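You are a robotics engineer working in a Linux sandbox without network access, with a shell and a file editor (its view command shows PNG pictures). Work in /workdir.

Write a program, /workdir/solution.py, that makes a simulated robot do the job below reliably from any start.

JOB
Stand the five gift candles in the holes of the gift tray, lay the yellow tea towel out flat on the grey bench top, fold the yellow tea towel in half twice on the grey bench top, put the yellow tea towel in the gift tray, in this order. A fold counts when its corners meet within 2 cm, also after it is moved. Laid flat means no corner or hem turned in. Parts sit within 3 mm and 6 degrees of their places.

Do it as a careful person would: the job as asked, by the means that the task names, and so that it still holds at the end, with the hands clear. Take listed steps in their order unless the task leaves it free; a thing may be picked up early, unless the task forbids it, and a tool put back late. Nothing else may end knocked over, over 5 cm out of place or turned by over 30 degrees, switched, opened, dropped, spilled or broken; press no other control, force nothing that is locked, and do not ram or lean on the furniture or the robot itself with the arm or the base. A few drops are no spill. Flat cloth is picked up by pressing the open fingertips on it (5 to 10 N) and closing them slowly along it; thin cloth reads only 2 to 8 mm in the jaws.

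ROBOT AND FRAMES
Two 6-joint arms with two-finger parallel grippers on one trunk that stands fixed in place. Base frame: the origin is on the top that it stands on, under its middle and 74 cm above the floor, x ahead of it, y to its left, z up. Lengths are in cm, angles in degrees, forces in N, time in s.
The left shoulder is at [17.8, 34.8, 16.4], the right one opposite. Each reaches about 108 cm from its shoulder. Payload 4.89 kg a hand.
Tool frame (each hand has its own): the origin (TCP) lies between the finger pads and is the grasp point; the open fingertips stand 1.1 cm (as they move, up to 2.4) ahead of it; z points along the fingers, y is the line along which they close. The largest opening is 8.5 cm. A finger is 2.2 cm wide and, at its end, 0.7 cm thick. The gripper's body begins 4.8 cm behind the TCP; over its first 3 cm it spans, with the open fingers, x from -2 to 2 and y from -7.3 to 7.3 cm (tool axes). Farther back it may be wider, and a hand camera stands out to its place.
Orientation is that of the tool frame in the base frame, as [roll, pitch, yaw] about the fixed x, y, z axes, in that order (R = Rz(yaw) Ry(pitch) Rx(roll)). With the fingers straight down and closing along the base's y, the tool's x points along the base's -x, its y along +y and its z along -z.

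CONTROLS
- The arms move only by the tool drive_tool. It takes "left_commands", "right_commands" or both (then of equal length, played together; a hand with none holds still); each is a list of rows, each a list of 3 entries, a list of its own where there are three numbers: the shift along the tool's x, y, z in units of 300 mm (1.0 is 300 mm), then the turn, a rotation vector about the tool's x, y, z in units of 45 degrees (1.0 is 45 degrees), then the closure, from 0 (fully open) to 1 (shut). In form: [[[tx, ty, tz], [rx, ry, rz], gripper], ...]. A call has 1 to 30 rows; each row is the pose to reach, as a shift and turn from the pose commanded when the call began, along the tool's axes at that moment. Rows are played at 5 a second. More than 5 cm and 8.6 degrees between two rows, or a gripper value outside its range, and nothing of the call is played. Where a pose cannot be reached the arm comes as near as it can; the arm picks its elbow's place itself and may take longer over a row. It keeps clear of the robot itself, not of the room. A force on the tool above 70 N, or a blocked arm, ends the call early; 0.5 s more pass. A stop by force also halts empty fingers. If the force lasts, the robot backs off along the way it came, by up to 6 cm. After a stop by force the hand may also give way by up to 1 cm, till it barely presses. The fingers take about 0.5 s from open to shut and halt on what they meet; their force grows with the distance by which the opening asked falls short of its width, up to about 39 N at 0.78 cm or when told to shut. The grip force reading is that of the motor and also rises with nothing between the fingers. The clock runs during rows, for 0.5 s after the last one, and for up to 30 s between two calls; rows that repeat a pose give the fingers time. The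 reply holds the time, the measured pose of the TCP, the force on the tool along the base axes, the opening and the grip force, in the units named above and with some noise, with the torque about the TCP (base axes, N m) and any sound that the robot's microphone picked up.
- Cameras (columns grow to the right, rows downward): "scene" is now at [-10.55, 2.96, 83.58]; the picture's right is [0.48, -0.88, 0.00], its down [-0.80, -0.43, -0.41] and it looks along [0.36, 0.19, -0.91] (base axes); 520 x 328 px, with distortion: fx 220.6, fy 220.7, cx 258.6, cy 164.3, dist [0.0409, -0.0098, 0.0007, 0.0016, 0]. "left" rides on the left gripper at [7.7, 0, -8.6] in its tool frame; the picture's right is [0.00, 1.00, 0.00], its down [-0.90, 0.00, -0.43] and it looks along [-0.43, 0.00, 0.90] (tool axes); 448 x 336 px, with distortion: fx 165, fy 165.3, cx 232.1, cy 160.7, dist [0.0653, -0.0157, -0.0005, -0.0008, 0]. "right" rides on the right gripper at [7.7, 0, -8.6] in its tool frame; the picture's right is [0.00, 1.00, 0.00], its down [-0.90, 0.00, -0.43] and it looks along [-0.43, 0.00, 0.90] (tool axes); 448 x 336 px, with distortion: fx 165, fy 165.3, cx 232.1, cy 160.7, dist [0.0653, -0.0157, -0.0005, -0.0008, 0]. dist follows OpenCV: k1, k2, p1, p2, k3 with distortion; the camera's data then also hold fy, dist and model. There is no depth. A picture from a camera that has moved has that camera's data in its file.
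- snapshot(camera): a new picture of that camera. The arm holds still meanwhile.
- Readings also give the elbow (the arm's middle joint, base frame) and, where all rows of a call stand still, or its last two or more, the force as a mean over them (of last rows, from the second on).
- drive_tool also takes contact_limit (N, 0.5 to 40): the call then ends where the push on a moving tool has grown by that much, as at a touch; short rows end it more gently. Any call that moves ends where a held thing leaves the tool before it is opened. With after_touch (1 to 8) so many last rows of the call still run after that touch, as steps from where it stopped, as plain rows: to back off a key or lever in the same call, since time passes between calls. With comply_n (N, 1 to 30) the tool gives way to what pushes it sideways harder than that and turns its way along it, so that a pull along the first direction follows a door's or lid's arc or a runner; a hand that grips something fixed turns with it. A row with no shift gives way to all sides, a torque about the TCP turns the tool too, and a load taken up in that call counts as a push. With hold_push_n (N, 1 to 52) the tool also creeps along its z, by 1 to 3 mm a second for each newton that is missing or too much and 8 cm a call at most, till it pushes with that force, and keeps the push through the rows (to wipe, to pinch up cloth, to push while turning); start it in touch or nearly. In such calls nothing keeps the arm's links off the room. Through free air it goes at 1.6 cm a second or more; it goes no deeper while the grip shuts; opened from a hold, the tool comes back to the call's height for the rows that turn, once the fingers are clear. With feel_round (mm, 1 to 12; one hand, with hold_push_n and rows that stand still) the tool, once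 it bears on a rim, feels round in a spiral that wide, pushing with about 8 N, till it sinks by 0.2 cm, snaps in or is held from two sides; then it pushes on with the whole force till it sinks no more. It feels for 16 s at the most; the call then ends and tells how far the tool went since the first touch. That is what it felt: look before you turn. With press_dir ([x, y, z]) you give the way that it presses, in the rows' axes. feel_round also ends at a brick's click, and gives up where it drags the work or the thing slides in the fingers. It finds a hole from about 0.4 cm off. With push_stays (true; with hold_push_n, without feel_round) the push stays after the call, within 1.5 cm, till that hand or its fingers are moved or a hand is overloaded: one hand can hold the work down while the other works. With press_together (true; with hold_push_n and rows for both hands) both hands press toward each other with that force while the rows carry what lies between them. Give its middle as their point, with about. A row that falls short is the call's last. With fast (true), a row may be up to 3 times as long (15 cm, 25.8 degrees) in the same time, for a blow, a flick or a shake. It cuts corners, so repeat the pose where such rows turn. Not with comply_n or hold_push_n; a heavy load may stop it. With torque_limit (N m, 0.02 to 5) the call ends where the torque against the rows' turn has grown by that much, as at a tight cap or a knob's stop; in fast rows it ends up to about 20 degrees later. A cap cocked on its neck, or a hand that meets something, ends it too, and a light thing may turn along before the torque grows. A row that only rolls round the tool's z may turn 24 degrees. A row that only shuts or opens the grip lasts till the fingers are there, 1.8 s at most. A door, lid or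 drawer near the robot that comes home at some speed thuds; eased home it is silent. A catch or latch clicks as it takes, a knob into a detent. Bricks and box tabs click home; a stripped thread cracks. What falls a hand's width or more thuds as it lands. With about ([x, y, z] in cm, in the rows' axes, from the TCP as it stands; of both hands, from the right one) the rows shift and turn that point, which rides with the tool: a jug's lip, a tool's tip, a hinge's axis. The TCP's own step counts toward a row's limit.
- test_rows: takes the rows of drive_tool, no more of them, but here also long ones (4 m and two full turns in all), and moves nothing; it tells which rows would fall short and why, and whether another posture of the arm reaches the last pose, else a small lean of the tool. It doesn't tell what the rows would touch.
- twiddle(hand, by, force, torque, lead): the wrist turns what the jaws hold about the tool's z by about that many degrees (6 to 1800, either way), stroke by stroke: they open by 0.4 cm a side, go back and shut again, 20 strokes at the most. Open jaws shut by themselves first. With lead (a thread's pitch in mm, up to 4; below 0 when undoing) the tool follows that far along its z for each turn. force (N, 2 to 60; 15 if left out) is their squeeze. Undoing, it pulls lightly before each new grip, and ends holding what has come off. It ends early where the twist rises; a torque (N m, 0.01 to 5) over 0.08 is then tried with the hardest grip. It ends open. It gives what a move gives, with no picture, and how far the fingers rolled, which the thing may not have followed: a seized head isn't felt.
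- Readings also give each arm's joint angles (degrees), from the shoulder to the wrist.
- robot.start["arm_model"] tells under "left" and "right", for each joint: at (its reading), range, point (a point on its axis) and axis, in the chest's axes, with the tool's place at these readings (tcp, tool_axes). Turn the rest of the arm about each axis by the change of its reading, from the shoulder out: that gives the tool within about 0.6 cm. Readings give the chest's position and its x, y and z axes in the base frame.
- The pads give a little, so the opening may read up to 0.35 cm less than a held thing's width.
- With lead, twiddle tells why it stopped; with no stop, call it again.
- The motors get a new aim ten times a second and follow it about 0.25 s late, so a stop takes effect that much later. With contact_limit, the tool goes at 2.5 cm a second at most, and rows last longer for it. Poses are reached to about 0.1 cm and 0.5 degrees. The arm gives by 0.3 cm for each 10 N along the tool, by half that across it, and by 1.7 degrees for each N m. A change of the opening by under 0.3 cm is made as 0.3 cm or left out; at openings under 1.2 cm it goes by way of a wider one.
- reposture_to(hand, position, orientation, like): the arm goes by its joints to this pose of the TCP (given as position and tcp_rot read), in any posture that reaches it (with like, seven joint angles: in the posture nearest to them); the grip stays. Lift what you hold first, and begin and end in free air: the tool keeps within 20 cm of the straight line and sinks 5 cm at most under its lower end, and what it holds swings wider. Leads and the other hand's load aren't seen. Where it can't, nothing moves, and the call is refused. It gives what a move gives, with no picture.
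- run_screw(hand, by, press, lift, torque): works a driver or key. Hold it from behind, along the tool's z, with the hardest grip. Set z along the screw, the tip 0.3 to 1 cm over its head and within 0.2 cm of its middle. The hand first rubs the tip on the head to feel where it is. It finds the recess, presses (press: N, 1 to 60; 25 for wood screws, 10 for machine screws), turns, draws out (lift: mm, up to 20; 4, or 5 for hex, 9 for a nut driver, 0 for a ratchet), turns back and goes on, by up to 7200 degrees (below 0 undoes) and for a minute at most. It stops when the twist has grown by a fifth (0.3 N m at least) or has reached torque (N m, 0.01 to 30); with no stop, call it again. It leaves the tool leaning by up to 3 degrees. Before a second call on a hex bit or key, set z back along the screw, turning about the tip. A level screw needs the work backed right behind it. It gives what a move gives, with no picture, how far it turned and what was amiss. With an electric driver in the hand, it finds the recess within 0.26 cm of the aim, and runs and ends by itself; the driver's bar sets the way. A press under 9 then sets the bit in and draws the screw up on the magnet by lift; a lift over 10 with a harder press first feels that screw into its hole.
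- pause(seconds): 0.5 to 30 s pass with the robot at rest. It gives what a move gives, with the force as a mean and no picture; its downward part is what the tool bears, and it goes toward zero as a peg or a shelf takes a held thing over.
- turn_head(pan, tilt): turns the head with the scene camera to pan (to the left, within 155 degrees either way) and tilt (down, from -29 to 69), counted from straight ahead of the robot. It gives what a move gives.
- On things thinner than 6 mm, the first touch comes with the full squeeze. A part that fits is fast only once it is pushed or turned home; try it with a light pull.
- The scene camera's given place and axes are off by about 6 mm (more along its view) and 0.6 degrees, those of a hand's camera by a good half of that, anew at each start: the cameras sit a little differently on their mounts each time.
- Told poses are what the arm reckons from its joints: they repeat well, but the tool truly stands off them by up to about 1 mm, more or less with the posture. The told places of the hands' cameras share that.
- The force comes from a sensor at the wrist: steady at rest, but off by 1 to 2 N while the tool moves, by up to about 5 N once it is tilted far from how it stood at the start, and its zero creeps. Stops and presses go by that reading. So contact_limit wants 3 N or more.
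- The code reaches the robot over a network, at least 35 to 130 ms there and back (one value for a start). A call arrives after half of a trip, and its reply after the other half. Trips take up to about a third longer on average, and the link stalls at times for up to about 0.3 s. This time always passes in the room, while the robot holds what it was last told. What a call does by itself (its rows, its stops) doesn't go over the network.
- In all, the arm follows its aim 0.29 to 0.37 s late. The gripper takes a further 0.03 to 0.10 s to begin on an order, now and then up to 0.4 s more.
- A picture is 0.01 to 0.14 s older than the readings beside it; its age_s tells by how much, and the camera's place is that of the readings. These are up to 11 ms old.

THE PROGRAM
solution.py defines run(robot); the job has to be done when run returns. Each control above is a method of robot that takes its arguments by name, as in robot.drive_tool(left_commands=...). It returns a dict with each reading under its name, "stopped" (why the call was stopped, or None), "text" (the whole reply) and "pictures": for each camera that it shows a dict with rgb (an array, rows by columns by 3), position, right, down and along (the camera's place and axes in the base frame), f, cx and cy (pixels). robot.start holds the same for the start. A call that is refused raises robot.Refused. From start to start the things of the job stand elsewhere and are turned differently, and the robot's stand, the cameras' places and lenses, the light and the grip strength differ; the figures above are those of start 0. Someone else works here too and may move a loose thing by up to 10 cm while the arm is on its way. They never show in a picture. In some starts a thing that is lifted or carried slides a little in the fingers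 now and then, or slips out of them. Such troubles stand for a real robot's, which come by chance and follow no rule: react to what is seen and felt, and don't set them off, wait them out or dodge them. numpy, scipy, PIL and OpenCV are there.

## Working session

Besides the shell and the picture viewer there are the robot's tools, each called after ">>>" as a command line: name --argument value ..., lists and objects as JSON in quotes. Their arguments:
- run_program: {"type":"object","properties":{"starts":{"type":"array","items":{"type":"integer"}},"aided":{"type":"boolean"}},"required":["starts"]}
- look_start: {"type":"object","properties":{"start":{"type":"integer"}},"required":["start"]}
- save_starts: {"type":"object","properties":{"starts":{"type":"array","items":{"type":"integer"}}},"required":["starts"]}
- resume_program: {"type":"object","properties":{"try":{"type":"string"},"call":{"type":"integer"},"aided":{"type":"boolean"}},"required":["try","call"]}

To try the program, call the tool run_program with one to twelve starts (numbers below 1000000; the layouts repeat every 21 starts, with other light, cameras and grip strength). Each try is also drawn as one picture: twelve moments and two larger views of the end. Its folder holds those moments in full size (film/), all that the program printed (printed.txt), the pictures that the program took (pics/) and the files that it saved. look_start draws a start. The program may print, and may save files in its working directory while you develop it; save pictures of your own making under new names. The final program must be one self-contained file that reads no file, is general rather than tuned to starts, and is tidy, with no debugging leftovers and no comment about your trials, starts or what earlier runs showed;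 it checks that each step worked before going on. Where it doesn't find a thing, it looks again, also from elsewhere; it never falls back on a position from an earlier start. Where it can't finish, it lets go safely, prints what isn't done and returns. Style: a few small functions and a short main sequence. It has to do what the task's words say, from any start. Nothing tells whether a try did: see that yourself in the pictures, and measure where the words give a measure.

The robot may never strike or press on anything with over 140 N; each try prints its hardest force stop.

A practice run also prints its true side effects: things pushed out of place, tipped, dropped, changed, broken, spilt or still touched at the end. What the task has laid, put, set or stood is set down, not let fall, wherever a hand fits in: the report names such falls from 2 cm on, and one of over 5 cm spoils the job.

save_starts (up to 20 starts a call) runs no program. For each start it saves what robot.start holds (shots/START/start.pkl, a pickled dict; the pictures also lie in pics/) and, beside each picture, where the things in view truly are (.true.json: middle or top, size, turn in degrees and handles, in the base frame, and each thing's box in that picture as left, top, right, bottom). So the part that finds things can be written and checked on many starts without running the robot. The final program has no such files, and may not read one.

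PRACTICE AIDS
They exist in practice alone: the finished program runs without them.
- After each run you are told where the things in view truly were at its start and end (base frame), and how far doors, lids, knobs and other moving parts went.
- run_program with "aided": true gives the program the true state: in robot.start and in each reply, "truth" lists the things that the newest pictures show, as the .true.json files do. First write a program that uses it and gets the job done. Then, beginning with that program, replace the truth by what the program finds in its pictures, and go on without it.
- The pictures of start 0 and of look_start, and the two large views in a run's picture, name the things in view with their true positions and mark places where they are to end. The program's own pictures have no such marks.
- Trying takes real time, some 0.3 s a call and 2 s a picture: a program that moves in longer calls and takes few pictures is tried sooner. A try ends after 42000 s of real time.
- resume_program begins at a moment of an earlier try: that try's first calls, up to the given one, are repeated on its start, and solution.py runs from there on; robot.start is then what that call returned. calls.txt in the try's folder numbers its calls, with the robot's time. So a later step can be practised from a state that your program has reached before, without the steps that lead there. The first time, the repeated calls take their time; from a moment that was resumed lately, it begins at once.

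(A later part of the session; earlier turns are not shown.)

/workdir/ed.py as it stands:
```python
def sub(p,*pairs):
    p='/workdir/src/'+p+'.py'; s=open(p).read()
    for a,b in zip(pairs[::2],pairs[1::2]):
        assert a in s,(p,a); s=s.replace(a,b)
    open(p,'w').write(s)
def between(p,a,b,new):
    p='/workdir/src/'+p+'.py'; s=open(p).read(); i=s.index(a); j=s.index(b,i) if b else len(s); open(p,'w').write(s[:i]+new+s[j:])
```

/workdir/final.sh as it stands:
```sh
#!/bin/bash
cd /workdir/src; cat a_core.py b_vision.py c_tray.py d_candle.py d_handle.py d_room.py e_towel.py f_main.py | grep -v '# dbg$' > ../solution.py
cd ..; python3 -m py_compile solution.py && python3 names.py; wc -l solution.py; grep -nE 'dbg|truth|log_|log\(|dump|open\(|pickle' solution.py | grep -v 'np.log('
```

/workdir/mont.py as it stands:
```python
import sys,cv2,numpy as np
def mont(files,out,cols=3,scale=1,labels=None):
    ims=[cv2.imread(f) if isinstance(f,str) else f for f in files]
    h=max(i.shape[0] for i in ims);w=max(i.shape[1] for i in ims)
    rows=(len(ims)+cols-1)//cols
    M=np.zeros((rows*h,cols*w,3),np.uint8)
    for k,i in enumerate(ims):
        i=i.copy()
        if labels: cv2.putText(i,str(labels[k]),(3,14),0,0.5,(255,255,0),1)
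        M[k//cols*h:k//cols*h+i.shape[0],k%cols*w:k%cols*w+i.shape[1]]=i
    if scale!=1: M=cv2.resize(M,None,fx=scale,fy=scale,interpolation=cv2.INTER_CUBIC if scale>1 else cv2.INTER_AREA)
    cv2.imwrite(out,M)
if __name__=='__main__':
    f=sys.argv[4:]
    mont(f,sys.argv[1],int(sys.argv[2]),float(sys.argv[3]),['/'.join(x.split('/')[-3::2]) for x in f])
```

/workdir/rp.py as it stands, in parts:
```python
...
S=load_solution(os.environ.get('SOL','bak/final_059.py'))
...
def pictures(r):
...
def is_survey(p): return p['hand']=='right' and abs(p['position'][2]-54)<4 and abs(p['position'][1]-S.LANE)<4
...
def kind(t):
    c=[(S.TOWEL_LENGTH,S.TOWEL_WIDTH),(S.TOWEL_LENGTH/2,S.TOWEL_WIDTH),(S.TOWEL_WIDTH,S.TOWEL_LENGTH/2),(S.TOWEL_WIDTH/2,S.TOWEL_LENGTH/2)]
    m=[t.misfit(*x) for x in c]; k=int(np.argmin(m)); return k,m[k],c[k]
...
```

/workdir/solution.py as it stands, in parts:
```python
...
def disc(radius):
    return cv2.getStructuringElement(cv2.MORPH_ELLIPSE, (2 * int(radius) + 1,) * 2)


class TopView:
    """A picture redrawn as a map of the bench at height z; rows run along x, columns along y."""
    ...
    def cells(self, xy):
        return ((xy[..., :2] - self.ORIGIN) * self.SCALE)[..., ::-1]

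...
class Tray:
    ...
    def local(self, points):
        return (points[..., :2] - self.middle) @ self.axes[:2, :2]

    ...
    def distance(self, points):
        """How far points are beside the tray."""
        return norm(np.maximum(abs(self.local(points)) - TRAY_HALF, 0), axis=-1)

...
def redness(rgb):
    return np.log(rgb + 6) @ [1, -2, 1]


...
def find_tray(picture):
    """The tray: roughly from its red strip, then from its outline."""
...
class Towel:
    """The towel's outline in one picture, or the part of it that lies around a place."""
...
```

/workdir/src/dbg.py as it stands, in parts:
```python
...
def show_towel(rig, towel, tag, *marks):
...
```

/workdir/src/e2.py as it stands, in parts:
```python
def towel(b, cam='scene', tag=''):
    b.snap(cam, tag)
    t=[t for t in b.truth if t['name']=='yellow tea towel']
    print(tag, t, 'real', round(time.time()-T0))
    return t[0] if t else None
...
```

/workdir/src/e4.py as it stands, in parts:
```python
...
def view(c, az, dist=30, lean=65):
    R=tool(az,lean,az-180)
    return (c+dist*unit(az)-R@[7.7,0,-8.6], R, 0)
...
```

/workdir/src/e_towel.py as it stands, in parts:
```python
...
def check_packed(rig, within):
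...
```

View /workdir/v/a.png

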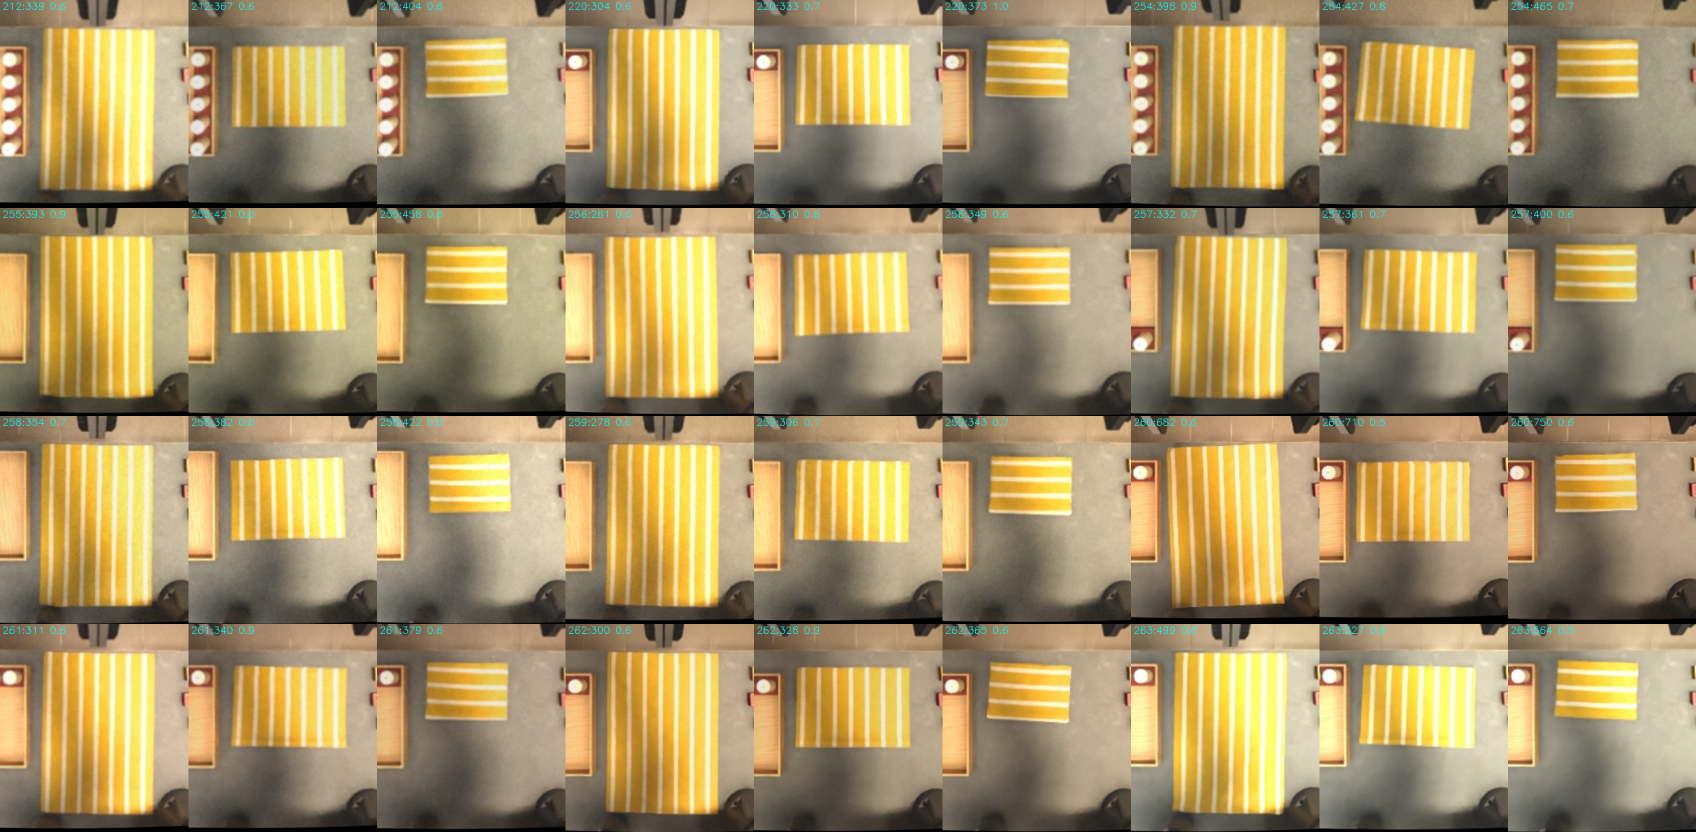

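```bash
cd /workdir; cat src/e_towel.py | grep -v '# dbg$' | sed -n '1,140p'
```

```text
# ---------------------------------------------------------------- seeing the towel

TOWEL_LENGTH, TOWEL_WIDTH = 49.3, 34.3
LANE = -15.7        # y of the middle of the strip of bench between the tray and the right arm
NEAR_LIMIT = 5.2    # x of the towel's near hem when it just clears the robot
OVERHANG = 2.5      # how far an edge stands out over the bench's front to be taken by its faces
HELD = 1.5          # how deep such an edge then lies in the jaws
HEAP_AREA = 800     # a towel that covers less than this has no sides to go by


def local_mean(values, where, reach=1.5):
    total, weight = (cv2.GaussianBlur(np.float32(layer), (0, 0), reach * TopView.SCALE) for layer in (values * where, where))
    return (total + 1e-4 * total.sum() / (weight.sum() + 1e-9)) / (weight + 1e-4)


def cloth_in(view, allowed):
    """The largest patch of yellow and of the white stripes beside it."""
    red, green, blue = np.moveaxis(view.balanced(), -1, 0)
    glaring = (view.rgb[..., :2].min(-1) > 240) & (blue < 0.8 * green)
    yellow = glaring | (blue < 0.72 * green - 0.01) & (green > 0.55 * red) & (green < 1.1 * red)
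    yellow = ndimage.binary_opening(allowed & yellow, disc(1))
    away = ndimage.distance_transform_edt(~yellow) / view.SCALE
    on_bench = view.xy[..., 0] < BENCH_FRONT
    ground = allowed & on_bench & (away > 2.7) & (green > 0.35) & (abs(red - blue) < 0.3 * green)
    beside = allowed & (away < np.where(on_bench, 2.7, 0.5))
    bright = red > 0.55 * local_mean(red, ground) + 0.45 * local_mean(red, yellow)
    bright &= green > 0.92 * local_mean(green, yellow)      # red may be overexposed on the bench too
    unlike_bench = (red > 1.15 * local_mean(red, ground)) | (abs(blue / local_mean(blue, ground) - 1) > 0.13)
    cloth = cv2.morphologyEx(np.uint8(yellow | beside & bright & unlike_bench), cv2.MORPH_CLOSE, disc(view.SCALE))
    labels, count = ndimage.label(cloth)
    sizes = ndimage.sum(yellow, labels, range(1, count + 1))
    if count == 0 or sizes.max() < 5 * view.SCALE ** 2:
        raise Failed("the towel is not in view")
    return ndimage.binary_fill_holes(labels == 1 + sizes.argmax())


class Towel:
    """The towel's outline in one picture, or the part of it that lies around a place."""

    def __init__(self, picture, tray, around=None):
        self.view = view = TopView(picture, 0.2)
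        allowed = ~view.covered_by(tray.box(half=TRAY_HALF + 0.9))
        allowed &= (view.xy[..., 0] < BENCH_FRONT + 12) & (view.xy[..., 1] > LANE - 27)
        if around is not None:
            allowed &= norm(view.xy - around, axis=-1) < 9
        self.mask = cloth_in(view, allowed)
        self.area, self.middle = self.mask.sum() / view.SCALE ** 2, view.xy[self.mask].mean(0)
        cells = cv2.findContours(np.uint8(self.mask), cv2.RETR_EXTERNAL, cv2.CHAIN_APPROX_NONE)[0][0][:, 0]
        self.outline = view.xy[cells[:, 1], cells[:, 0]]
        self.yellowness = np.log(view.balanced()) @ [0, 1, -1]
        slope = np.tensordot([1, 1j], np.gradient(self.yellowness), 1)
        self.grain = -slope ** 2 * (ndimage.distance_transform_edt(self.mask) > view.SCALE)
        stripes = np.angle(self.grain.sum(), deg=True) / 2
        self.lengthwise, self.skew = abs(stripes) < 45, wrap(stripes, 90)
        self.nearly_flat = self.lengthwise and self.area > 0.75 * TOWEL_LENGTH * TOWEL_WIDTH
        self.far, self.near = (np.array([self.corner(self.skew + a), self.corner(self.skew - a)]) for a in (45, 135))

    def tip(self, toward):
        """The point of the outline that lies farthest toward a bearing."""
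        return self.outline[np.argmax(self.outline @ heading(toward))]

    def corner(self, toward):
        """The square corner that points toward a bearing."""
        near = self.outline[norm(self.outline - self.tip(toward), axis=1) < 3.5]
        return sum(np.quantile(near @ heading(a), 0.85) * heading(a) for a in (toward - 45, toward + 45))

    def misfit(self, length, width):
        """How far the outline is from a whole rectangle of this length along x and this width."""
        sides = [*(norm(self.far - self.near, axis=1) - length),
                 *(norm(np.diff([self.far, self.near], axis=1), axis=2)[:, 0] - width)]
        blunt = [norm(self.outline - corner, axis=1).min() for corner in (*self.far, *self.near)]
        return np.abs([*sides, *blunt, (self.area - length * width) / (length + width)]).max()

    def covers(self, xy):
        return sample(self.mask, self.view.cells(xy)[None, None]).item() > 0.5

    def edge_from(self, tip, sense):
        """Points of the outline 1 cm apart, going round from a tip; sense 1 is clockwise."""
        points = np.roll(self.outline[::-sense], -norm(self.outline[::-sense] - tip, axis=1).argmin(), axis=0)[::3]
        way = np.r_[0, np.cumsum(norm(np.diff(points, axis=0), axis=1))]
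        return np.transpose([np.interp(range(40), way, values) for values in points.T])

    def stripes_at(self, xy):
        """The bearing of the stripes around a place, and how nearly parallel they are there."""
        grain = self.grain[norm(self.view.xy - xy, axis=-1) < 8]
        return np.angle(grain.sum(), deg=True) / 2, abs(grain.sum()) / (abs(grain).sum() + 1e-9)

    def hems_from(self, tip):
        """The two edges that leave a tip, each with its worth as a hem to hang the towel from.

        At one of the towel's own corners they run straight along and across the stripes, with a white stripe
        just inside the first. Hung from a whole short hem the towel falls open; hung from a long one, a short one does.
        """
        stripes, parallel = self.stripes_at(tip)
        edges = np.array([self.edge_from(tip, sense) for sense in (1, -1)])
        legs = bearing((edges[:, [5, 10]] - edges[:, [1, 4]]).T) + (0, 90)
        errors = np.r_[wrap(legs - legs[0, 0] + wrap(legs[0, 0] - stripes, 90)).ravel(), 80 * (1 - parallel)]
        first_along = abs(wrap(legs[0, 0] - stripes, 180)) < 45
        long, short = edges if first_along else edges[::-1]
        bands = long[2:9] + np.multiply.outer([[1.4], [3.4]], unit(short[6] - short[1]))
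        white, yellow = sample(self.yellowness, self.view.cells(bands)).mean(1)
        likely = (1 if white < 0.6 * yellow else 0.5) / (1 + np.mean(errors ** 2) / 50)
        return [(2 * likely, up_to_bend(long)[:25]), (likely * (3 if len(up_to_bend(short)) > 28 else 1), up_to_bend(short))]

    def hems(self):
        """Edges to hang the towel from, with their worth. A side that is turned in opens when it hangs from the other."""
        if self.nearly_flat:
            return [(1, self.edge_from(corner, sense)[:25]) for corner, sense in zip(self.far, (-1, 1))]
        tips = np.unique([self.tip(toward) for toward in range(0, 360, 15)], axis=0)
        return [hem for tip in tips for hem in self.hems_from(tip)]


def up_to_bend(edge):
    bends = abs(wrap(bearing((edge[8:] - edge[5:-3]).T) - bearing((edge[5:-3] - edge[:-8]).T)))
    return edge[:6 + np.argmax(np.r_[bends[:29], 90] > 50)]


def survey_towel(rig, tray):
    """The towel as seen from above; a tray that has strayed is first put back."""
    for _ in range(2):
        park(rig, "left")
        picture = look_at(rig, "right", (32, LANE), 54)
        seen = find_tray(picture)
        if seen.is_at(tray):
            break
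        slide_tray(rig, tray)
    towel = Towel(picture, seen)
    return towel


# ---------------------------------------------------------------- sliding the towel

def skimming(pose, opening, gap):
    """The pose raised or lowered so that its lowest fingertip is `gap` above the bench."""
    return at_height(pose, gap + abs(tool_axes(pose)[2]) @ [1.1, opening / 2 + 0.7, finger_reach(opening)])


def press_on(rig, poses):
```

```bash
cd /workdir; cat src/e_towel.py | grep -v '# dbg$' | sed -n '330,520p'; cat m59.py | tail -8 | cut -c1-200
```

```text
        press_on(rig, {hand: pose})
        rig.move({hand: shifted(rig.pose(hand), stroke / 2)}, 0, least=14, settle=2, hold_push_n=7)
        rig.move({hand: shifted(rig.pose(hand), 0.6 * UP)})
        if rig.holds(hand):
            return
    raise Failed(f"the {hand} hand can't get hold of the towel's edge")


def stretch(rig):
    """Lifts the towel clear of the bench and draws it taut between the hands; gives their distance."""
    carry_edge(rig, (40, LANE), [(0, 51, 0)], span=span_of(rig) - 1, step=2.5)
    carry_edge(rig, (40, LANE), [(0, 51, 0)], span=58, step=0.5, contact_limit=3.5)
    return span_of(rig) - 1


def drag_on(rig, span, side=0):
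    """Lowers the towel in front of the bench and draws it on over the edge, which strokes it open."""
    steps = (62, 51, 0), (62, 20, 0), (48, 14, 0), (32, 8, 0), (25, 7, 0), (21, 1.5, 0)
    span = span if span < TOWEL_WIDTH else 24
    carry_edge(rig, (0, LANE + side * max(30 - span, 0) / 3), steps, span=span, step=2.5)
    slip_out(rig, 0, (-2.5, 0), (1, 2), (1, 8))


def set_down(rig):
    """Lays whatever cloth the hands still hold on the bench and lets go of it."""
    holding = list(filter(rig.holds, HANDS))
    places = {hand: (LANE + 9 * SIDE[hand] * (len(holding) - 1)) for hand in holding}
    try:
        for hand in set(HANDS) - set(holding):
            rig.grip([hand], FULL_OPENING)
            park(rig, hand)
        if holding:
            rig.move({hand: [rig.stance(hand, pose_at((x, y), z, -90 * SIDE[hand])) for x, z in ((48, 45), (27, 3.5))]
                      for hand, y in places.items()}, step=2.5)
            rig.grip(holding, 6)
            park(rig, *holding)
    except Failed:
        let_go(rig, *HANDS)


def smooth_corners(rig, towel):
    """Strokes outward over the far corners, which opens one that is turned up."""
    paths = {hand: [skimming(pose_at(corner - back * heading(45 * SIDE[hand]), 0, -45 * SIDE[hand]), 0, gap)
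                    for back, gap in ((7, 8), (7, 0.9), (3, 0.55), (0.5, 0.45), (0.5, 0.1), (0.5, 8))]
             for hand, corner in zip(HANDS, towel.far)}
    rig.move({hand: path[0] for hand, path in paths.items()}, 0)
    rig.move(paths, step=0.8)


def spread_once(rig, tray, towel):
    """Hangs the towel from its best edge and lays it down again."""
    lacking = TOWEL_WIDTH - norm(np.subtract(*towel.far))
    if towel.nearly_flat and -1.5 < lacking < RANDOM.uniform(1, 3):
        take_far_edge(rig, tray, inset=1.8 + max(lacking, 0))
        carry_edge(rig, (BENCH_FRONT, fingertips(rig)[:, 1].mean()), [(1.5, 6, 40), (7, 38, 0)], step=2.5)
        return drag_on(rig, span_of(rig))
    plan, at_corner = choose_hem(rig, tray, towel)
    park(rig, "right")
    if "left" not in plan:
        pinch_edge(rig, "right", plan["right"])
        return set_down(rig)
    pinch_edge(rig, "left", plan["left"])
    rig.move({"left": making_way(rig, rig.pose("left"), plan["right"][0][0])})
    pinch_edge(rig, "right", plan["right"])
    drag_on(rig, stretch(rig), SIDE[at_corner])


def spread_towel(rig, tray):
    for within in np.linspace(0.7, 1.6, 20).clip(1):
        try:
            towel = pull_in(rig, tray)
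            if towel.lengthwise and towel.area > 1500 and tray.distance(towel.far[0]) > 1.5:
                smooth_corners(rig, towel)
                towel = survey_towel(rig, tray)
            if towel.misfit(TOWEL_LENGTH, TOWEL_WIDTH) < within:
                return
            spread_once(rig, tray, towel)
        except Failed as trouble:
            print("Spreading the towel anew:", trouble)
            set_down(rig)
    raise Failed("the towel does not lie flat")


# ---------------------------------------------------------------- folding the towel

def lower_hem(rig, tray, near):
    """The middle of the hem that lies under the held one, and the bearing square to it."""
    left, right = (Towel(rig.picture(hand), tray, near + (0, SIDE[hand] * span_of(rig) / 2)).corner(45 * SIDE[hand])
                   for hand in HANDS)
    return (left + right) / 2, bearing(left - right) - 90


def fold(rig, tray, length, width, within):
    """Takes up the far edge, draws the other on over the bench's front, and lays the first back on it."""
    take_far_edge(rig, tray)
    free = length - HELD
    hem = np.array([BENCH_FRONT, fingertips(rig)[:, 1].mean()])
    carry_edge(rig, hem, [(1.5, 6, 40), (4.5, free - 12, 0), (5.5, free + 1, 0), (5.5, free - 6, 0)], step=2)
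    for way in np.arange(0, 9, 2.5) + 2 * np.sqrt(free):
        carry_edge(rig, (BENCH_FRONT, hem[1]), [(-way, free - 4, 0)], step=1.2)
        hem, ahead = lower_hem(rig, tray, np.array([BENCH_FRONT - 5, hem[1]]))
        if hem[0] < BENCH_FRONT - 2:
            break
    low = free - length / 2 - 3
    # On this slope the upper half hangs straight down, so it doesn't pull the crease away from the middle.
    slope = [(1.8 - HELD - z, z, pitch) for z, pitch in ((low, 10), (10, 15), (4, 45))]
    carry_edge(rig, hem, [(-length / 2 - 2, low + 1, 10), *slope[:2]], ahead, step=1.2)
    hem, ahead = lower_hem(rig, tray, hem)
    carry_edge(rig, hem, [slope[2], (0.3 - HELD, 1.4, 50)], ahead, step=0.8)
    slip_out(rig, ahead, (4, 0), (4, 7))
    towel = survey_towel(rig, tray)
    if towel.misfit(length / 2, width) > within:
        raise Failed("the towel's corners don't meet")
    return towel


def put_in_tray(rig, tray):
    """Carries the folded towel by its open edge and lays it on the tray's floor, clear of the candles."""
    take_far_edge(rig, tray)
    length = TOWEL_WIDTH / 2 - HELD
    ahead = wrap(tray.yaw + 45, 180) - 45
    landing = tray.points([*FLOOR_MIDDLE, 0])[:2] - 10 * heading(ahead)
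    carry_edge(rig, fingertips(rig).mean(0)[:2], [(0, 6, 40), (-8, length + 8, 30)], step=2)
    carry_edge(rig, (42, 3), [(0, length + 8, 30)], ahead / 2)
    touch_down = (2, length + 8, 45), (1, length + 2.2, 45), (0, length + 1.7, 45), (0.7, length, 45)
    lay_taut = (6.7, length - 3.7, 38), (length - 2.7, 6.5, 30), (length + 0.3, 2.4, 26)
    carry_edge(rig, landing, touch_down + lay_taut, ahead)
    slip_out(rig, ahead, (2, 1.3), (2.5, 9))


def cloth_on_tray(rig):
    """The tray, and the points of the towel's yellow stripes on it, counted from the middle of its floor."""
    park(rig, *HANDS)
    tray, picture = locate_tray(rig)
    view = TopView(picture, 1.2)
    yellow = ndimage.binary_opening(redness(view.rgb) < -0.4, disc(1)) & (tray.distance(view.xy) < 1)
    return tray, tray.local(view.xy[yellow]) - FLOOR_MIDDLE


def check_packed(rig, within):
    cloth = cloth_on_tray(rig)[1]
    if not len(cloth) or (abs(cloth) > FLOOR_HALF + 0.8).any():
        raise Failed("the towel is not on the tray's floor")
    excess = np.sort(cv2.minAreaRect(np.float32(cloth))[1]) - (TOWEL_WIDTH / 2, TOWEL_LENGTH / 2)
    if excess.max() > within or excess.min() < -2.5:
        raise Failed("the towel has lost its fold")


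def lift_out(rig):
    """Pinches the towel up if it lies in the tray, and lays it on the bench."""
    tray, cloth = cloth_on_tray(rig)
    inner = cloth[(abs(cloth) < FLOOR_HALF - 7).all(1)]
    if len(inner) > 10 * TopView.SCALE ** 2:
        pose = rig.stance("left", pose_at(tray.points([*(FLOOR_MIDDLE + inner.mean(0)), 0]), 3, wrap(tray.yaw + 45, 180) - 45))
        pinch_edge(rig, "left", [(pose, 6 * heading(pose[5] + 90))] * 5)
        rig.move({"left": rig.stance("left", at_height(pose, 52))}, step=2.5)
        set_down(rig)


def pack_towel(rig, tray):
    for attempt, within in enumerate((1, 1.1, 1.3, 1.6)):
        try:
            if attempt:
                lift_out(rig)
            spread_towel(rig, tray)
            turn_folded(rig, fold(rig, tray, TOWEL_LENGTH, TOWEL_WIDTH, within + 0.6))
            fold(rig, tray, TOWEL_WIDTH, TOWEL_LENGTH / 2, within)
            put_in_tray(rig, tray)
            return check_packed(rig, within + 0.1)
        except Failed as trouble:
            print("Starting over with the towel:", trouble)
            set_down(rig)
    raise Failed("the folded towel is not in the tray")
for s,(t,c,k) in D.items():
    k=np.array(k); sp=max(np.linalg.norm(a-b) for a,b in itertools.combinations(k,2))
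    best=9
    for dy in np.linspace(-.5,.5,11):
        a=np.radians(t[2]+dy); R=np.array([[np.cos(a),-np.sin(a)],[np.sin(a),np.cos(a)]])
        H=np.array([[11.5,6.2*i] for i in range(-2,3)])@R.T+t[:2]
        best=min(best,np.linalg.norm(np.array(c)[:,None]-H,axis=-1).min(1).max())
    print(s,'corner spread %.2f'%sp,'candle off %.2f'%best)
```

```bash
cd /workdir; cat > /tmp/z.py <<'E'
import sys; sys.path.insert(0,'/workdir')
from rp import *
ims=[];ls=[]
for r,a in (('220',330),('254',425),('260',708),('262',326)):
    ps=[p for p in pictures('runs/067_start'+r) if p['call']>=a and p['hand']=='right']
    print(r,[(p['call'],p['position'].round().tolist()) for p in ps])
    for p in ps[:7]:
        v=S.TopView(p,0.5); c=(42,S.LANE) if p['position'][1]<0 else (35,18)
        q=v.cells(np.array(c)).astype(int); im=v.rgb[q[1]-90:q[1]+90,q[0]-100:q[0]+100][::-1,::-1,::-1]
        ims.append(np.ascontiguousarray(im.clip(0,255).astype(np.uint8))); ls.append(f"{r}:{p['call']}")
    while len(ims)%7: ims.append(ims[0]*0); ls.append('')
mont(ims,'v/a.png',7,1.2,ls)
E
SOL=solution.py python3 /tmp/z.py
```

```text
220 [(333, [50.0, -16.0, 53.0]), (343, [50.0, -15.0, 53.0]), (352, [50.0, -16.0, 53.0]), (360, [43.0, -31.0, 39.0]), (363, [41.0, -30.0, 39.0]), (366, [44.0, -29.0, 20.0]), (373, [50.0, -15.0, 53.0]), (376, [50.0, -15.0, 53.0]), (385, [50.0, -16.0, 53.0])]
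254 [(427, [50.0, -17.0, 54.0]), (437, [50.0, -17.0, 54.0]), (447, [49.0, -16.0, 53.0]), (455, [44.0, -31.0, 39.0]), (458, [45.0, -31.0, 20.0]), (465, [50.0, -16.0, 54.0]), (468, [50.0, -16.0, 54.0]), (477, [50.0, -16.0, 53.0])]
260 [(710, [50.0, -15.0, 54.0]), (720, [50.0, -15.0, 54.0]), (729, [50.0, -15.0, 54.0]), (737, [43.0, -29.0, 40.0]), (740, [41.0, -29.0, 40.0]), (743, [45.0, -30.0, 20.0]), (750, [51.0, -15.0, 54.0]), (753, [50.0, -15.0, 54.0]), (762, [50.0, -15.0, 54.0])]
262 [(328, [50.0, -16.0, 54.0]), (338, [50.0, -16.0, 54.0]), (347, [50.0, -16.0, 54.0]), (355, [43.0, -31.0, 40.0]), (358, [44.0, -30.0, 21.0]), (365, [50.0, -16.0, 54.0]), (368, [50.0, -16.0, 54.0]), (377, [50.0, -16.0, 54.0])]
```

View /workdir/v/a.png

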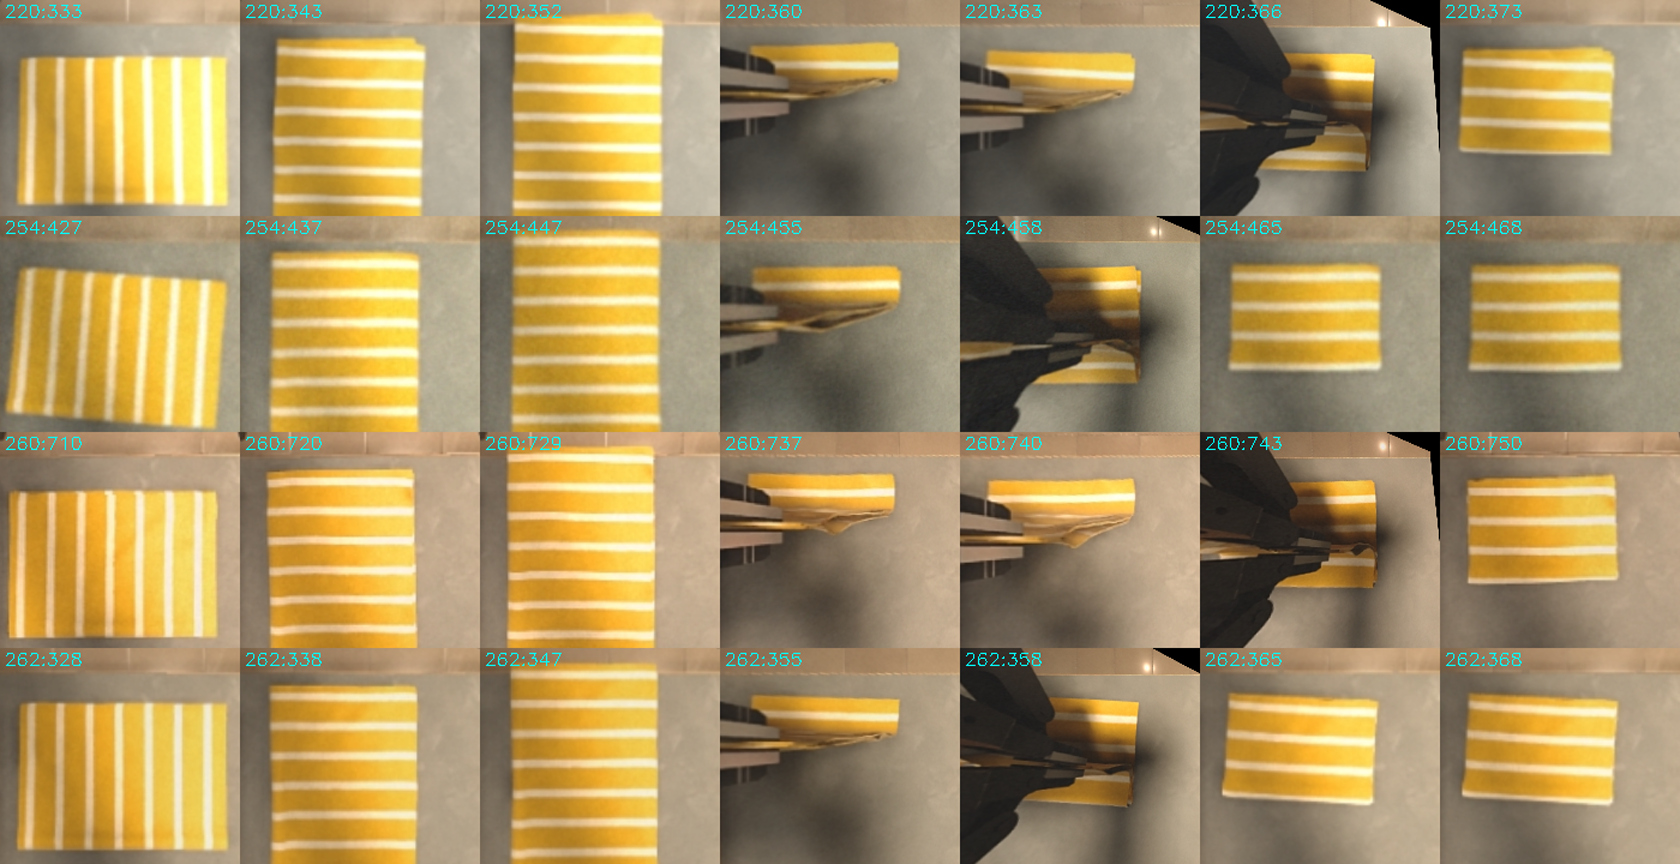

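```bash
cd /workdir; cat > ck.py <<'E'
import sys,glob,numpy as np,cv2
from rp import *
from multiprocessing import Pool
from scipy import ndimage
def one(r):
    P=pictures(r); ps=[p for p in P if is_survey(p)][-9:]; T=[]
    try:
        for p in ps:
            t=S.Towel(p,S.find_tray(p)); T.append((p,t,*kind(t)))
        i=max(k for k,x in enumerate(T) if x[2]==1 and x[3]<3); j=min(k for k,x in enumerate(T) if k>i and x[2]==3)
    except Exception: return r+' -'
    p=next(p for p in P if p['call']>ps[-1]['call'] and p['hand']=='left' and abs(p['position'][2]-44)<3 and abs(p['position'][1]-20)<3)
    tray=S.find_tray(p); view=S.TopView(p,1.2)
    y=ndimage.binary_opening(S.redness(view.rgb)<-0.4,S.disc(1))&(tray.distance(view.xy)<1)
    ex=np.sort(cv2.minAreaRect(np.float32(tray.local(view.xy[y])))[1])-(S.TOWEL_WIDTH/2,S.TOWEL_LENGTH/2)
    return f"{r[5:]} half {T[i][3]:.2f} turned {T[i+1][3]:.2f} quarter {T[j][3]:.2f} {T[j+1][3]:.2f} packed {ex.round(2)}"
if __name__=='__main__':
    for t in Pool(2).map(one,sorted(sum((glob.glob('runs/'+a) for a in sys.argv[1:]),[]))): print(t)
E
SOL=solution.py python3 ck.py '059_*' '065_*' '067_*'; python3 m59.py
```

```text
059_start200 half 0.89 turned 0.90 quarter 0.48 0.59 packed [-0.55  0.15]
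059_start201 half 0.86 turned 0.71 quarter 0.55 0.45 packed [-0.78  0.37]
059_start202 half 0.74 turned 0.90 quarter 0.55 0.55 packed [-0.65  0.26]
059_start203 half 0.58 turned 0.57 quarter 0.63 0.56 packed [-0.81  0.56]
059_start204 half 0.70 turned 0.50 quarter 0.55 0.55 packed [-0.55  0.35]
059_start205 half 0.55 turned 0.51 quarter 0.68 0.64 packed [-0.55  0.15]
059_start206 half 1.13 turned 1.29 quarter 0.65 0.64 packed [-0.75  0.35]
059_start207 half 0.76 turned 0.72 quarter 0.56 0.57 packed [-0.6   0.17]
059_start208 half 0.78 turned 0.52 quarter 0.57 0.75 packed [-0.35  0.15]
059_start209 half 0.58 turned 0.63 quarter 0.50 0.48 packed [-0.15  0.35]
059_start210 half 0.57 turned 0.45 quarter 0.57 0.75 packed [-0.75  0.35]
059_start211 half 0.67 turned 1.27 quarter 0.53 0.55 packed [-0.05  0.38]
runs/065_start212 -
065_start213 half 0.70 turned 0.70 quarter 0.53 0.54 packed [-0.75  0.15]
065_start214 half 0.87 turned 0.89 quarter 0.49 0.49 packed [-0.46  0.48]
065_start215 half 0.71 turned 0.68 quarter 0.53 0.53 packed [-0.11  0.56]
065_start216 half 0.66 turned 0.52 quarter 0.56 0.59 packed [0.33 0.37]
runs/065_start217 -
065_start218 half 0.68 turned 0.57 quarter 0.70 0.71 packed [-0.23  0.39]
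065_start219 half 0.71 turned 0.57 quarter 0.75 0.58 packed [-0.36  0.6 ]
runs/065_start220 -
065_start221 half 0.70 turned 0.70 quarter 0.47 0.60 packed [-0.24  0.17]
065_start227 half 0.60 turned 0.72 quarter 0.70 0.68 packed [-0.44  0.98]
065_start232 half 0.58 turned 0.45 quarter 0.56 0.53 packed [-0.75  0.55]
067_start212 half 0.57 turned 0.50 quarter 0.56 0.56 packed [-0.1   0.72]
067_start220 half 0.71 turned 1.23 quarter 1.00 0.86 packed [0.61 0.8 ]
067_start254 half 0.85 turned 0.72 quarter 0.72 0.66 packed [-0.58  0.36]
067_start255 half 0.61 turned 0.90 quarter 0.61 0.57 packed [-0.35  0.15]
067_start256 half 0.60 turned 0.70 quarter 0.55 0.46 packed [-0.75  0.15]
067_start257 half 0.73 turned 0.50 quarter 0.57 0.57 packed [-0.19  0.55]
067_start258 half 0.57 turned 0.71 quarter 0.54 0.45 packed [-0.35  0.55]
067_start259 half 0.72 turned 0.57 quarter 0.65 0.75 packed [-0.75  0.35]
067_start260 half 0.54 turned 0.51 quarter 0.55 0.56 packed [-0.1   0.17]
067_start261 half 0.91 turned 0.50 quarter 0.61 0.67 packed [-0.35  0.15]
067_start262 half 0.90 turned 0.91 quarter 0.60 0.56 packed [-0.35  0.55]
067_start263 half 0.93 turned 0.70 quarter 0.54 0.54 packed [0.05 0.15]
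200 corner spread 0.81 candle off 0.11
201 corner spread 1.08 candle off 0.10
202 corner spread 0.78 candle off 0.08
203 corner spread 0.75 candle off 0.13
204 corner spread 0.98 candle off 0.16
205 corner spread 1.12 candle off 0.12
206 corner spread 1.75 candle off 0.08
207 corner spread 0.91 candle off 0.08
208 corner spread 0.81 candle off 0.17
209 corner spread 1.69 candle off 0.13
210 corner spread 0.64 candle off 0.10
211 corner spread 1.75 candle off 0.11
```

```bash
cd /workdir; grep -n -B1 -A3 "towel = Towel(picture, seen)" src/e_towel.py; PYTHONPATH=/workdir python3 - <<'E'
from ed import *
sub('e_towel','enumerate((1, 1.1, 1.3, 1.6))','enumerate((0.85, 0.95, 1.2, 1.5))','TOWEL_WIDTH, within + 0.6)','TOWEL_WIDTH, within + 0.75)','check_packed(rig, within + 0.1)','check_packed(rig, within + 0.25)')
E
./final.sh; awk 'length>125' solution.py | wc -l; grep -n '#' solution.py | grep -v -- '-----' | cut -c1-170; cat src/e_towel.py | grep -v '# dbg$' | sed -n '140,330p'
```

```text
129-        slide_tray(rig, tray)
130:    towel = Towel(picture, seen)
131-    show_towel(rig, towel, "survey", *towel.far, *towel.near)  # dbg
132-    return towel
133-
undefined set()
unused set()
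1339 solution.py
8
196:                ends = dict(zip(hands, points[-1]))     # open fingers have only brushed something
314:HOLES = np.array([[11.5, 6.2 * k, 2.0] for k in range(-2, 3)])    # rims, in the tray's own frame
438:GLOW = 0.3          # pixels by which a bright edge seems to stand out
475:    wax = np.maximum(wax, (picture["rgb"].min(-1) - 240.0) / 15)    # overexposed wax has lost its colour
522:    return Candle(best.middle, best.axis, best.score * (1.5 if in_tray else 1))    # its sides hardly show against wood
577:# A hold is the slant of the fingers to the candle's axis, and how far from its middle toward the wick they close.
578:# In the holds BY_ENDS they close on its two end faces, short of the wick.
821:LANE = -15.7        # y of the middle of the strip of bench between the tray and the right arm
822:NEAR_LIMIT = 5.2    # x of the towel's near hem when it just clears the robot
823:OVERHANG = 2.5      # how far an edge stands out over the bench's front to be taken by its faces
824:HELD = 1.5          # how deep such an edge then lies in the jaws
825:HEAP_AREA = 800     # a towel that covers less than this has no sides to go by
844:    bright &= green > 0.92 * local_mean(green, yellow)      # red may be overexposed on the bench too
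1249:    # On this slope the upper half hangs straight down, so it doesn't pull the crease away from the middle.
def press_on(rig, poses):
    """Sets the fingertips down on what lies under them."""
    rig.move({hand: skimming(pose, rig.opening[hand], 1.6) for hand, pose in poses.items()}, step=2)
    for _ in range(4):
        before = {hand: rig.pose(hand) for hand in poses}
        rig.move(before, least=8, hold_push_n=7)
        if all(pose[2] - rig.pose(hand)[2] < 0.2 for hand, pose in before.items()):
            return


def slide(rig, places, pivot, *steps):
    """Moves the cloth under the fingertips; a step is (where the pivot goes, how far the cloth is turned by then)."""
    stops = np.array([[*pivot, 0]] + [[*xy, turn] for xy, turn in steps])
    stops = np.concatenate([np.linspace(a, b, 2 + int(abs(b - a)[2] / 15)) for a, b in zip(stops, stops[1:])])
    paths = {}
    for hand, place in places.items():
        arm = place - pivot
        paths[hand] = np.array([pose_at(xy + norm(arm) * heading(bearing(arm) + turn), 2, turn - stops[-1, 2] / 2)
                                for *xy, turn in stops])
        paths[hand][:, 3] = max(rig.stance(hand, pose, [0])[3] for pose in paths[hand])
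    rig.move({hand: rig.stance(hand, at_height(path[0], 11)) for hand, path in paths.items()}, 5.5)
    press_on(rig, {hand: path[0] for hand, path in paths.items()})
    rig.move({hand: path[1:] + rig.pose(hand) - path[0] for hand, path in paths.items()}, step=0.6, hold_push_n=8)
    rig.move({hand: [shifted(rig.pose(hand), UP), rig.stance(hand, shifted(rig.pose(hand), 6 * UP))] for hand in paths}, 6.5, least=4)


def clear_tray(rig, tray):
    """Slides the towel away if it lies against the tray or over it."""
    for _ in range(3):
        towel = survey_towel(rig, tray)
        nearest = towel.outline[tray.distance(towel.outline).argmin()]
        if tray.distance(nearest) > 1.6:
            return
        cloth = towel.view.xy[ndimage.binary_erosion(towel.mask, disc(8)) & (tray.distance(towel.view.xy) > 6)]
        place = min(cloth, key=lambda xy: norm(xy - nearest), default=towel.middle)
        slide(rig, {"right": place}, place, (place + 9 * unit((42, LANE - 15) - place), 0))


def pull_in(rig, tray):
    """Slides the towel toward the robot until it no longer hangs over the bench's front."""
    for _ in range(3):
        towel = survey_towel(rig, tray)
        hem, room = towel.near.mean(0), towel.tip(180)[0] - NEAR_LIMIT
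        if towel.tip(0)[0] < BENCH_FRONT + 0.3 or room < 0.6:
            return towel
        if towel.area > HEAP_AREA and towel.lengthwise and towel.covers(hem + (7, 0)):
            place, shift = hem + (7, 0), (-room, LANE - TOWEL_WIDTH / 2 - towel.near[1, 1])
        else:
            place, shift = towel.middle, (-min(room, 7), LANE - towel.middle[1])
        slide(rig, {"right": place}, place, (place + shift, 0))
    return survey_towel(rig, tray)


def push_out(rig, tray):
    """Slides the towel until its far edge stands out over the bench's front; gives the far corners.

    The way is measured while the edge lies on the bench: once it stands out it may droop, and seem to fall short.
    """
    for _ in range(3):
        left, right = pull_in(rig, tray).far
        goal = (BENCH_FRONT + OVERHANG, np.clip(left[1], -2, 1.5))
        places = {"left": np.minimum(left - (8, 3), (BENCH_FRONT, -1.5)), "right": right - (8, -3)}
        slide(rig, places, left, (goal, 90 - bearing(left - right)))
        far = survey_towel(rig, tray).far
        if abs(far[:, 0] - goal[0] + 0.4).max() < 1.3 and abs(far[0, 1] + 1.5) < 4.5:
            return far
    raise Failed("the towel does not slide to the bench's edge")


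def turn_folded(rig, towel):
    """Gives the once folded towel a quarter turn."""
    slide(rig, {"left": towel.middle + (-8, 11), "right": towel.middle + (8, -11)}, towel.middle,
          ((38, -19), -20), ((38, -19), -50), ((BENCH_FRONT - TOWEL_WIDTH / 2 - 1.5, -13), -90 - towel.skew))


# ---------------------------------------------------------------- holding the towel

def hem_pose(rig, hand, xy, z, pitch, ahead=0.0, opening=0.0):
    """The pose with the wrist tipped toward `ahead` by about `pitch`, and the lower fingertip at xy and z."""
    for more in (0, 8, -8, 16, -16, 24, -24, 32, -32, 40):
        pose = pose_at(xy, z, ahead - 90 * SIDE[hand], (pitch + more) * heading(ahead))
        _, across, along = tool_axes(pose).T
        pose = shifted(pose, -SIDE[hand] * opening / 2 * across - finger_reach(opening) * along)
        if rig.margin(hand, pose) > 0.3:
            return pose
    raise Failed(f"the {hand} hand can't hold the towel at {np.round(xy)}")


def fingertips(rig):
    return np.array([rig.pose(hand)[:3] + finger_reach(0) * tool_axes(rig.pose(hand))[:, 2] for hand in HANDS])


def span_of(rig):
    return norm(np.subtract(*fingertips(rig)))


def carry(rig, paths, step, **options):
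    rig.move(paths, step=step, **options)
    if not all(map(rig.holds, paths)):
        raise Failed("the towel is not in the fingers")


def carry_edge(rig, origin, steps, ahead=0.0, span=None, step=1.5, **options):
    """Moves both hands side by side, facing `ahead`; a step is (way ahead from the origin, height, pitch)."""
    aside = (span or span_of(rig)) / 2 * heading(ahead + 90)
    carry(rig, {hand: [hem_pose(rig, hand, origin + way * heading(ahead) + SIDE[hand] * aside, z, pitch, ahead)
                       for way, z, pitch in steps] for hand in HANDS}, step, **options)


def slip_out(rig, ahead, *shifts):
    """Lifts the upper fingers and draws the lower ones away; a shift is (way ahead, way up)."""
    tips = dict(zip(HANDS, fingertips(rig)))
    pitch = {hand: rig.pose(hand)[3:5] @ heading(ahead) for hand in HANDS}
    for way, up in ((0, 0), *shifts):
        rig.move({hand: hem_pose(rig, hand, tip[:2] + way * heading(ahead), tip[2] + up, pitch[hand], ahead, 3)
                  for hand, tip in tips.items()}, 3, step=1.2, least=4)


def grip_corners(rig, ys):
    """Lifts the overhang at these two y with the lower fingers and closes on it. Lets go unless both hands hold it flat."""
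    def poses(*places, opening=7):
        return {hand: [hem_pose(rig, hand, (BENCH_FRONT + out, y), z, 58, 0, opening) for out, z in places]
                for hand, y in zip(HANDS, ys)}

    way_in = (2, 9), (5.5, 2), (5.5, -3.3)
    rig.move(poses(*way_in), 7, settle=2)
    rig.move(poses((1.5, -3.3), (1.1, -2), (1.4, -0.4), (1.3, 0.5)), step=0.6)
    rig.move(poses((1.1, 0.7), (0.7, 1.5), opening=1.4), 1.4, least=7)
    rig.move(poses((0.6, 1.5), opening=0), 0, least=4, settle=1)
    if all(rig.holds(hand) and rig.width(hand) < 0.95 for hand in HANDS):
        return True
    rig.move(poses((0.9, 1.6), (5.5, 2), (2, 9)), 7, step=1.2, least=6)
    return False


def take_far_edge(rig, tray, inset=2.6):
    """Takes the far corners by their faces."""
    for _ in range(3):
        if grip_corners(rig, push_out(rig, tray)[:, 1] + (-inset, inset)):
            return
    raise Failed("the fingers don't get hold of the towel's corners")


# ---------------------------------------------------------------- spreading the towel

def pinches(rig, hand, tray, towel, edge, yaw):
    """The poses and strokes along an edge that leave room for one finger on the cloth and one beside it."""
    found = []
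    for place, onward in zip(edge[1:11], edge[6:]):
        outward = bearing(onward - place) + 90
        outward += 180 * towel.covers((place + onward) / 2 + 1.5 * heading(outward))
        inner, outer = place - 3.6 * heading(outward), place + heading(outward)
        if towel.covers(inner) and inner[0] < BENCH_FRONT - 1 and min(map(tray.distance, (inner, outer))) > 1.5:
            turned = yaw + wrap(outward + 90 - yaw, 180)
            for lean in (0, 15, -15, 30, -30, 42, -42):
                pose = pose_at((inner + outer) / 2, 2.5, turned, lean * heading(turned))
                if min(rig.margin(hand, pose), rig.margin(hand, at_height(pose, 11))) > 0.3:
                    found.append((pose, inner - outer))
                    break
    return found


def making_way(rig, left, right):
    """The left hand's pose, tipped outward if the right hand works between it and the robot."""
    if left[0] - right[0] < left[1] - right[1]:
        return left
    return max((pose_at(left, left[2], left[5], 30 * heading(way)) for way in (0, 30, 60, 90)),
               key=lambda pose: min(rig.margin("left", pose), 1))


def choose_hem(rig, tray, towel):
    """The pinches on the most promising edge, for both hands if they have room, and the hand at its corner."""
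    rim = towel.edge_from(towel.tip(-20), -1)[:32]
    for worth, edge in sorted(towel.hems() + [(0.3, rim)], key=lambda hem: -hem[0] * RANDOM.uniform(0.8, 1.2)):
        for at_corner in sorted(HANDS, key=lambda hand: SIDE[hand] * (edge[-1] - edge[0])[1]):
            ends = dict(zip(HANDS, (edge, edge[::-1])[::SIDE[at_corner]]))
            turn = wrap(bearing(ends["left"][0] - ends["right"][0]) - 90)
            plan = {hand: pinches(rig, hand, tray, towel, ends[hand], turn - SIDE[hand] * 90) for hand in HANDS}
            if not all(plan.values()) or abs(turn) > 120:
                continue
            left, right = (plan[hand][0][0] for hand in HANDS)
            if rig.apart(making_way(rig, left, right), right) > 16:
                return plan, at_corner
    return {"right": pinches(rig, "right", tray, towel, rim, 90)}, "right"


def pinch_edge(rig, hand, places):
    """Holds the cloth down with one finger and scoops its edge up with the other."""
    for pose, stroke in places[:5:2]:
        rig.move({hand: at_height(pose, 11)}, norm(stroke))
        press_on(rig, {hand: pose})
```

```bash
cd /workdir; PYTHONPATH=/workdir python3 - <<'E'
from ed import *
sub('e_towel','''    towel = Towel(picture, seen)
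    show_towel(rig, towel, "survey", *towel.far, *towel.near)  # dbg
    return towel
''','''    towel = Towel(picture, seen); show_towel(rig, towel, "survey", *towel.far, *towel.near)  # dbg
    return Towel(picture, seen)
''')
E
./final.sh; diff bak/final_067.py solution.py; cp solution.py bak/final_068.py; rm -rf bak/src_068; cp -r src bak/src_068
```

```text
undefined set()
unused set()
1338 solution.py
944,945c944
<     towel = Towel(picture, seen)
<     return towel
---
>     return Towel(picture, seen)
1305c1304
<     for attempt, within in enumerate((1, 1.1, 1.3, 1.6)):
---
>     for attempt, within in enumerate((0.85, 0.95, 1.2, 1.5)):
1310c1309
<             turn_folded(rig, fold(rig, tray, TOWEL_LENGTH, TOWEL_WIDTH, within + 0.6))
---
>             turn_folded(rig, fold(rig, tray, TOWEL_LENGTH, TOWEL_WIDTH, within + 0.75))
1313c1312
<             return check_packed(rig, within + 0.1)
---
>             return check_packed(rig, within + 0.25)
```

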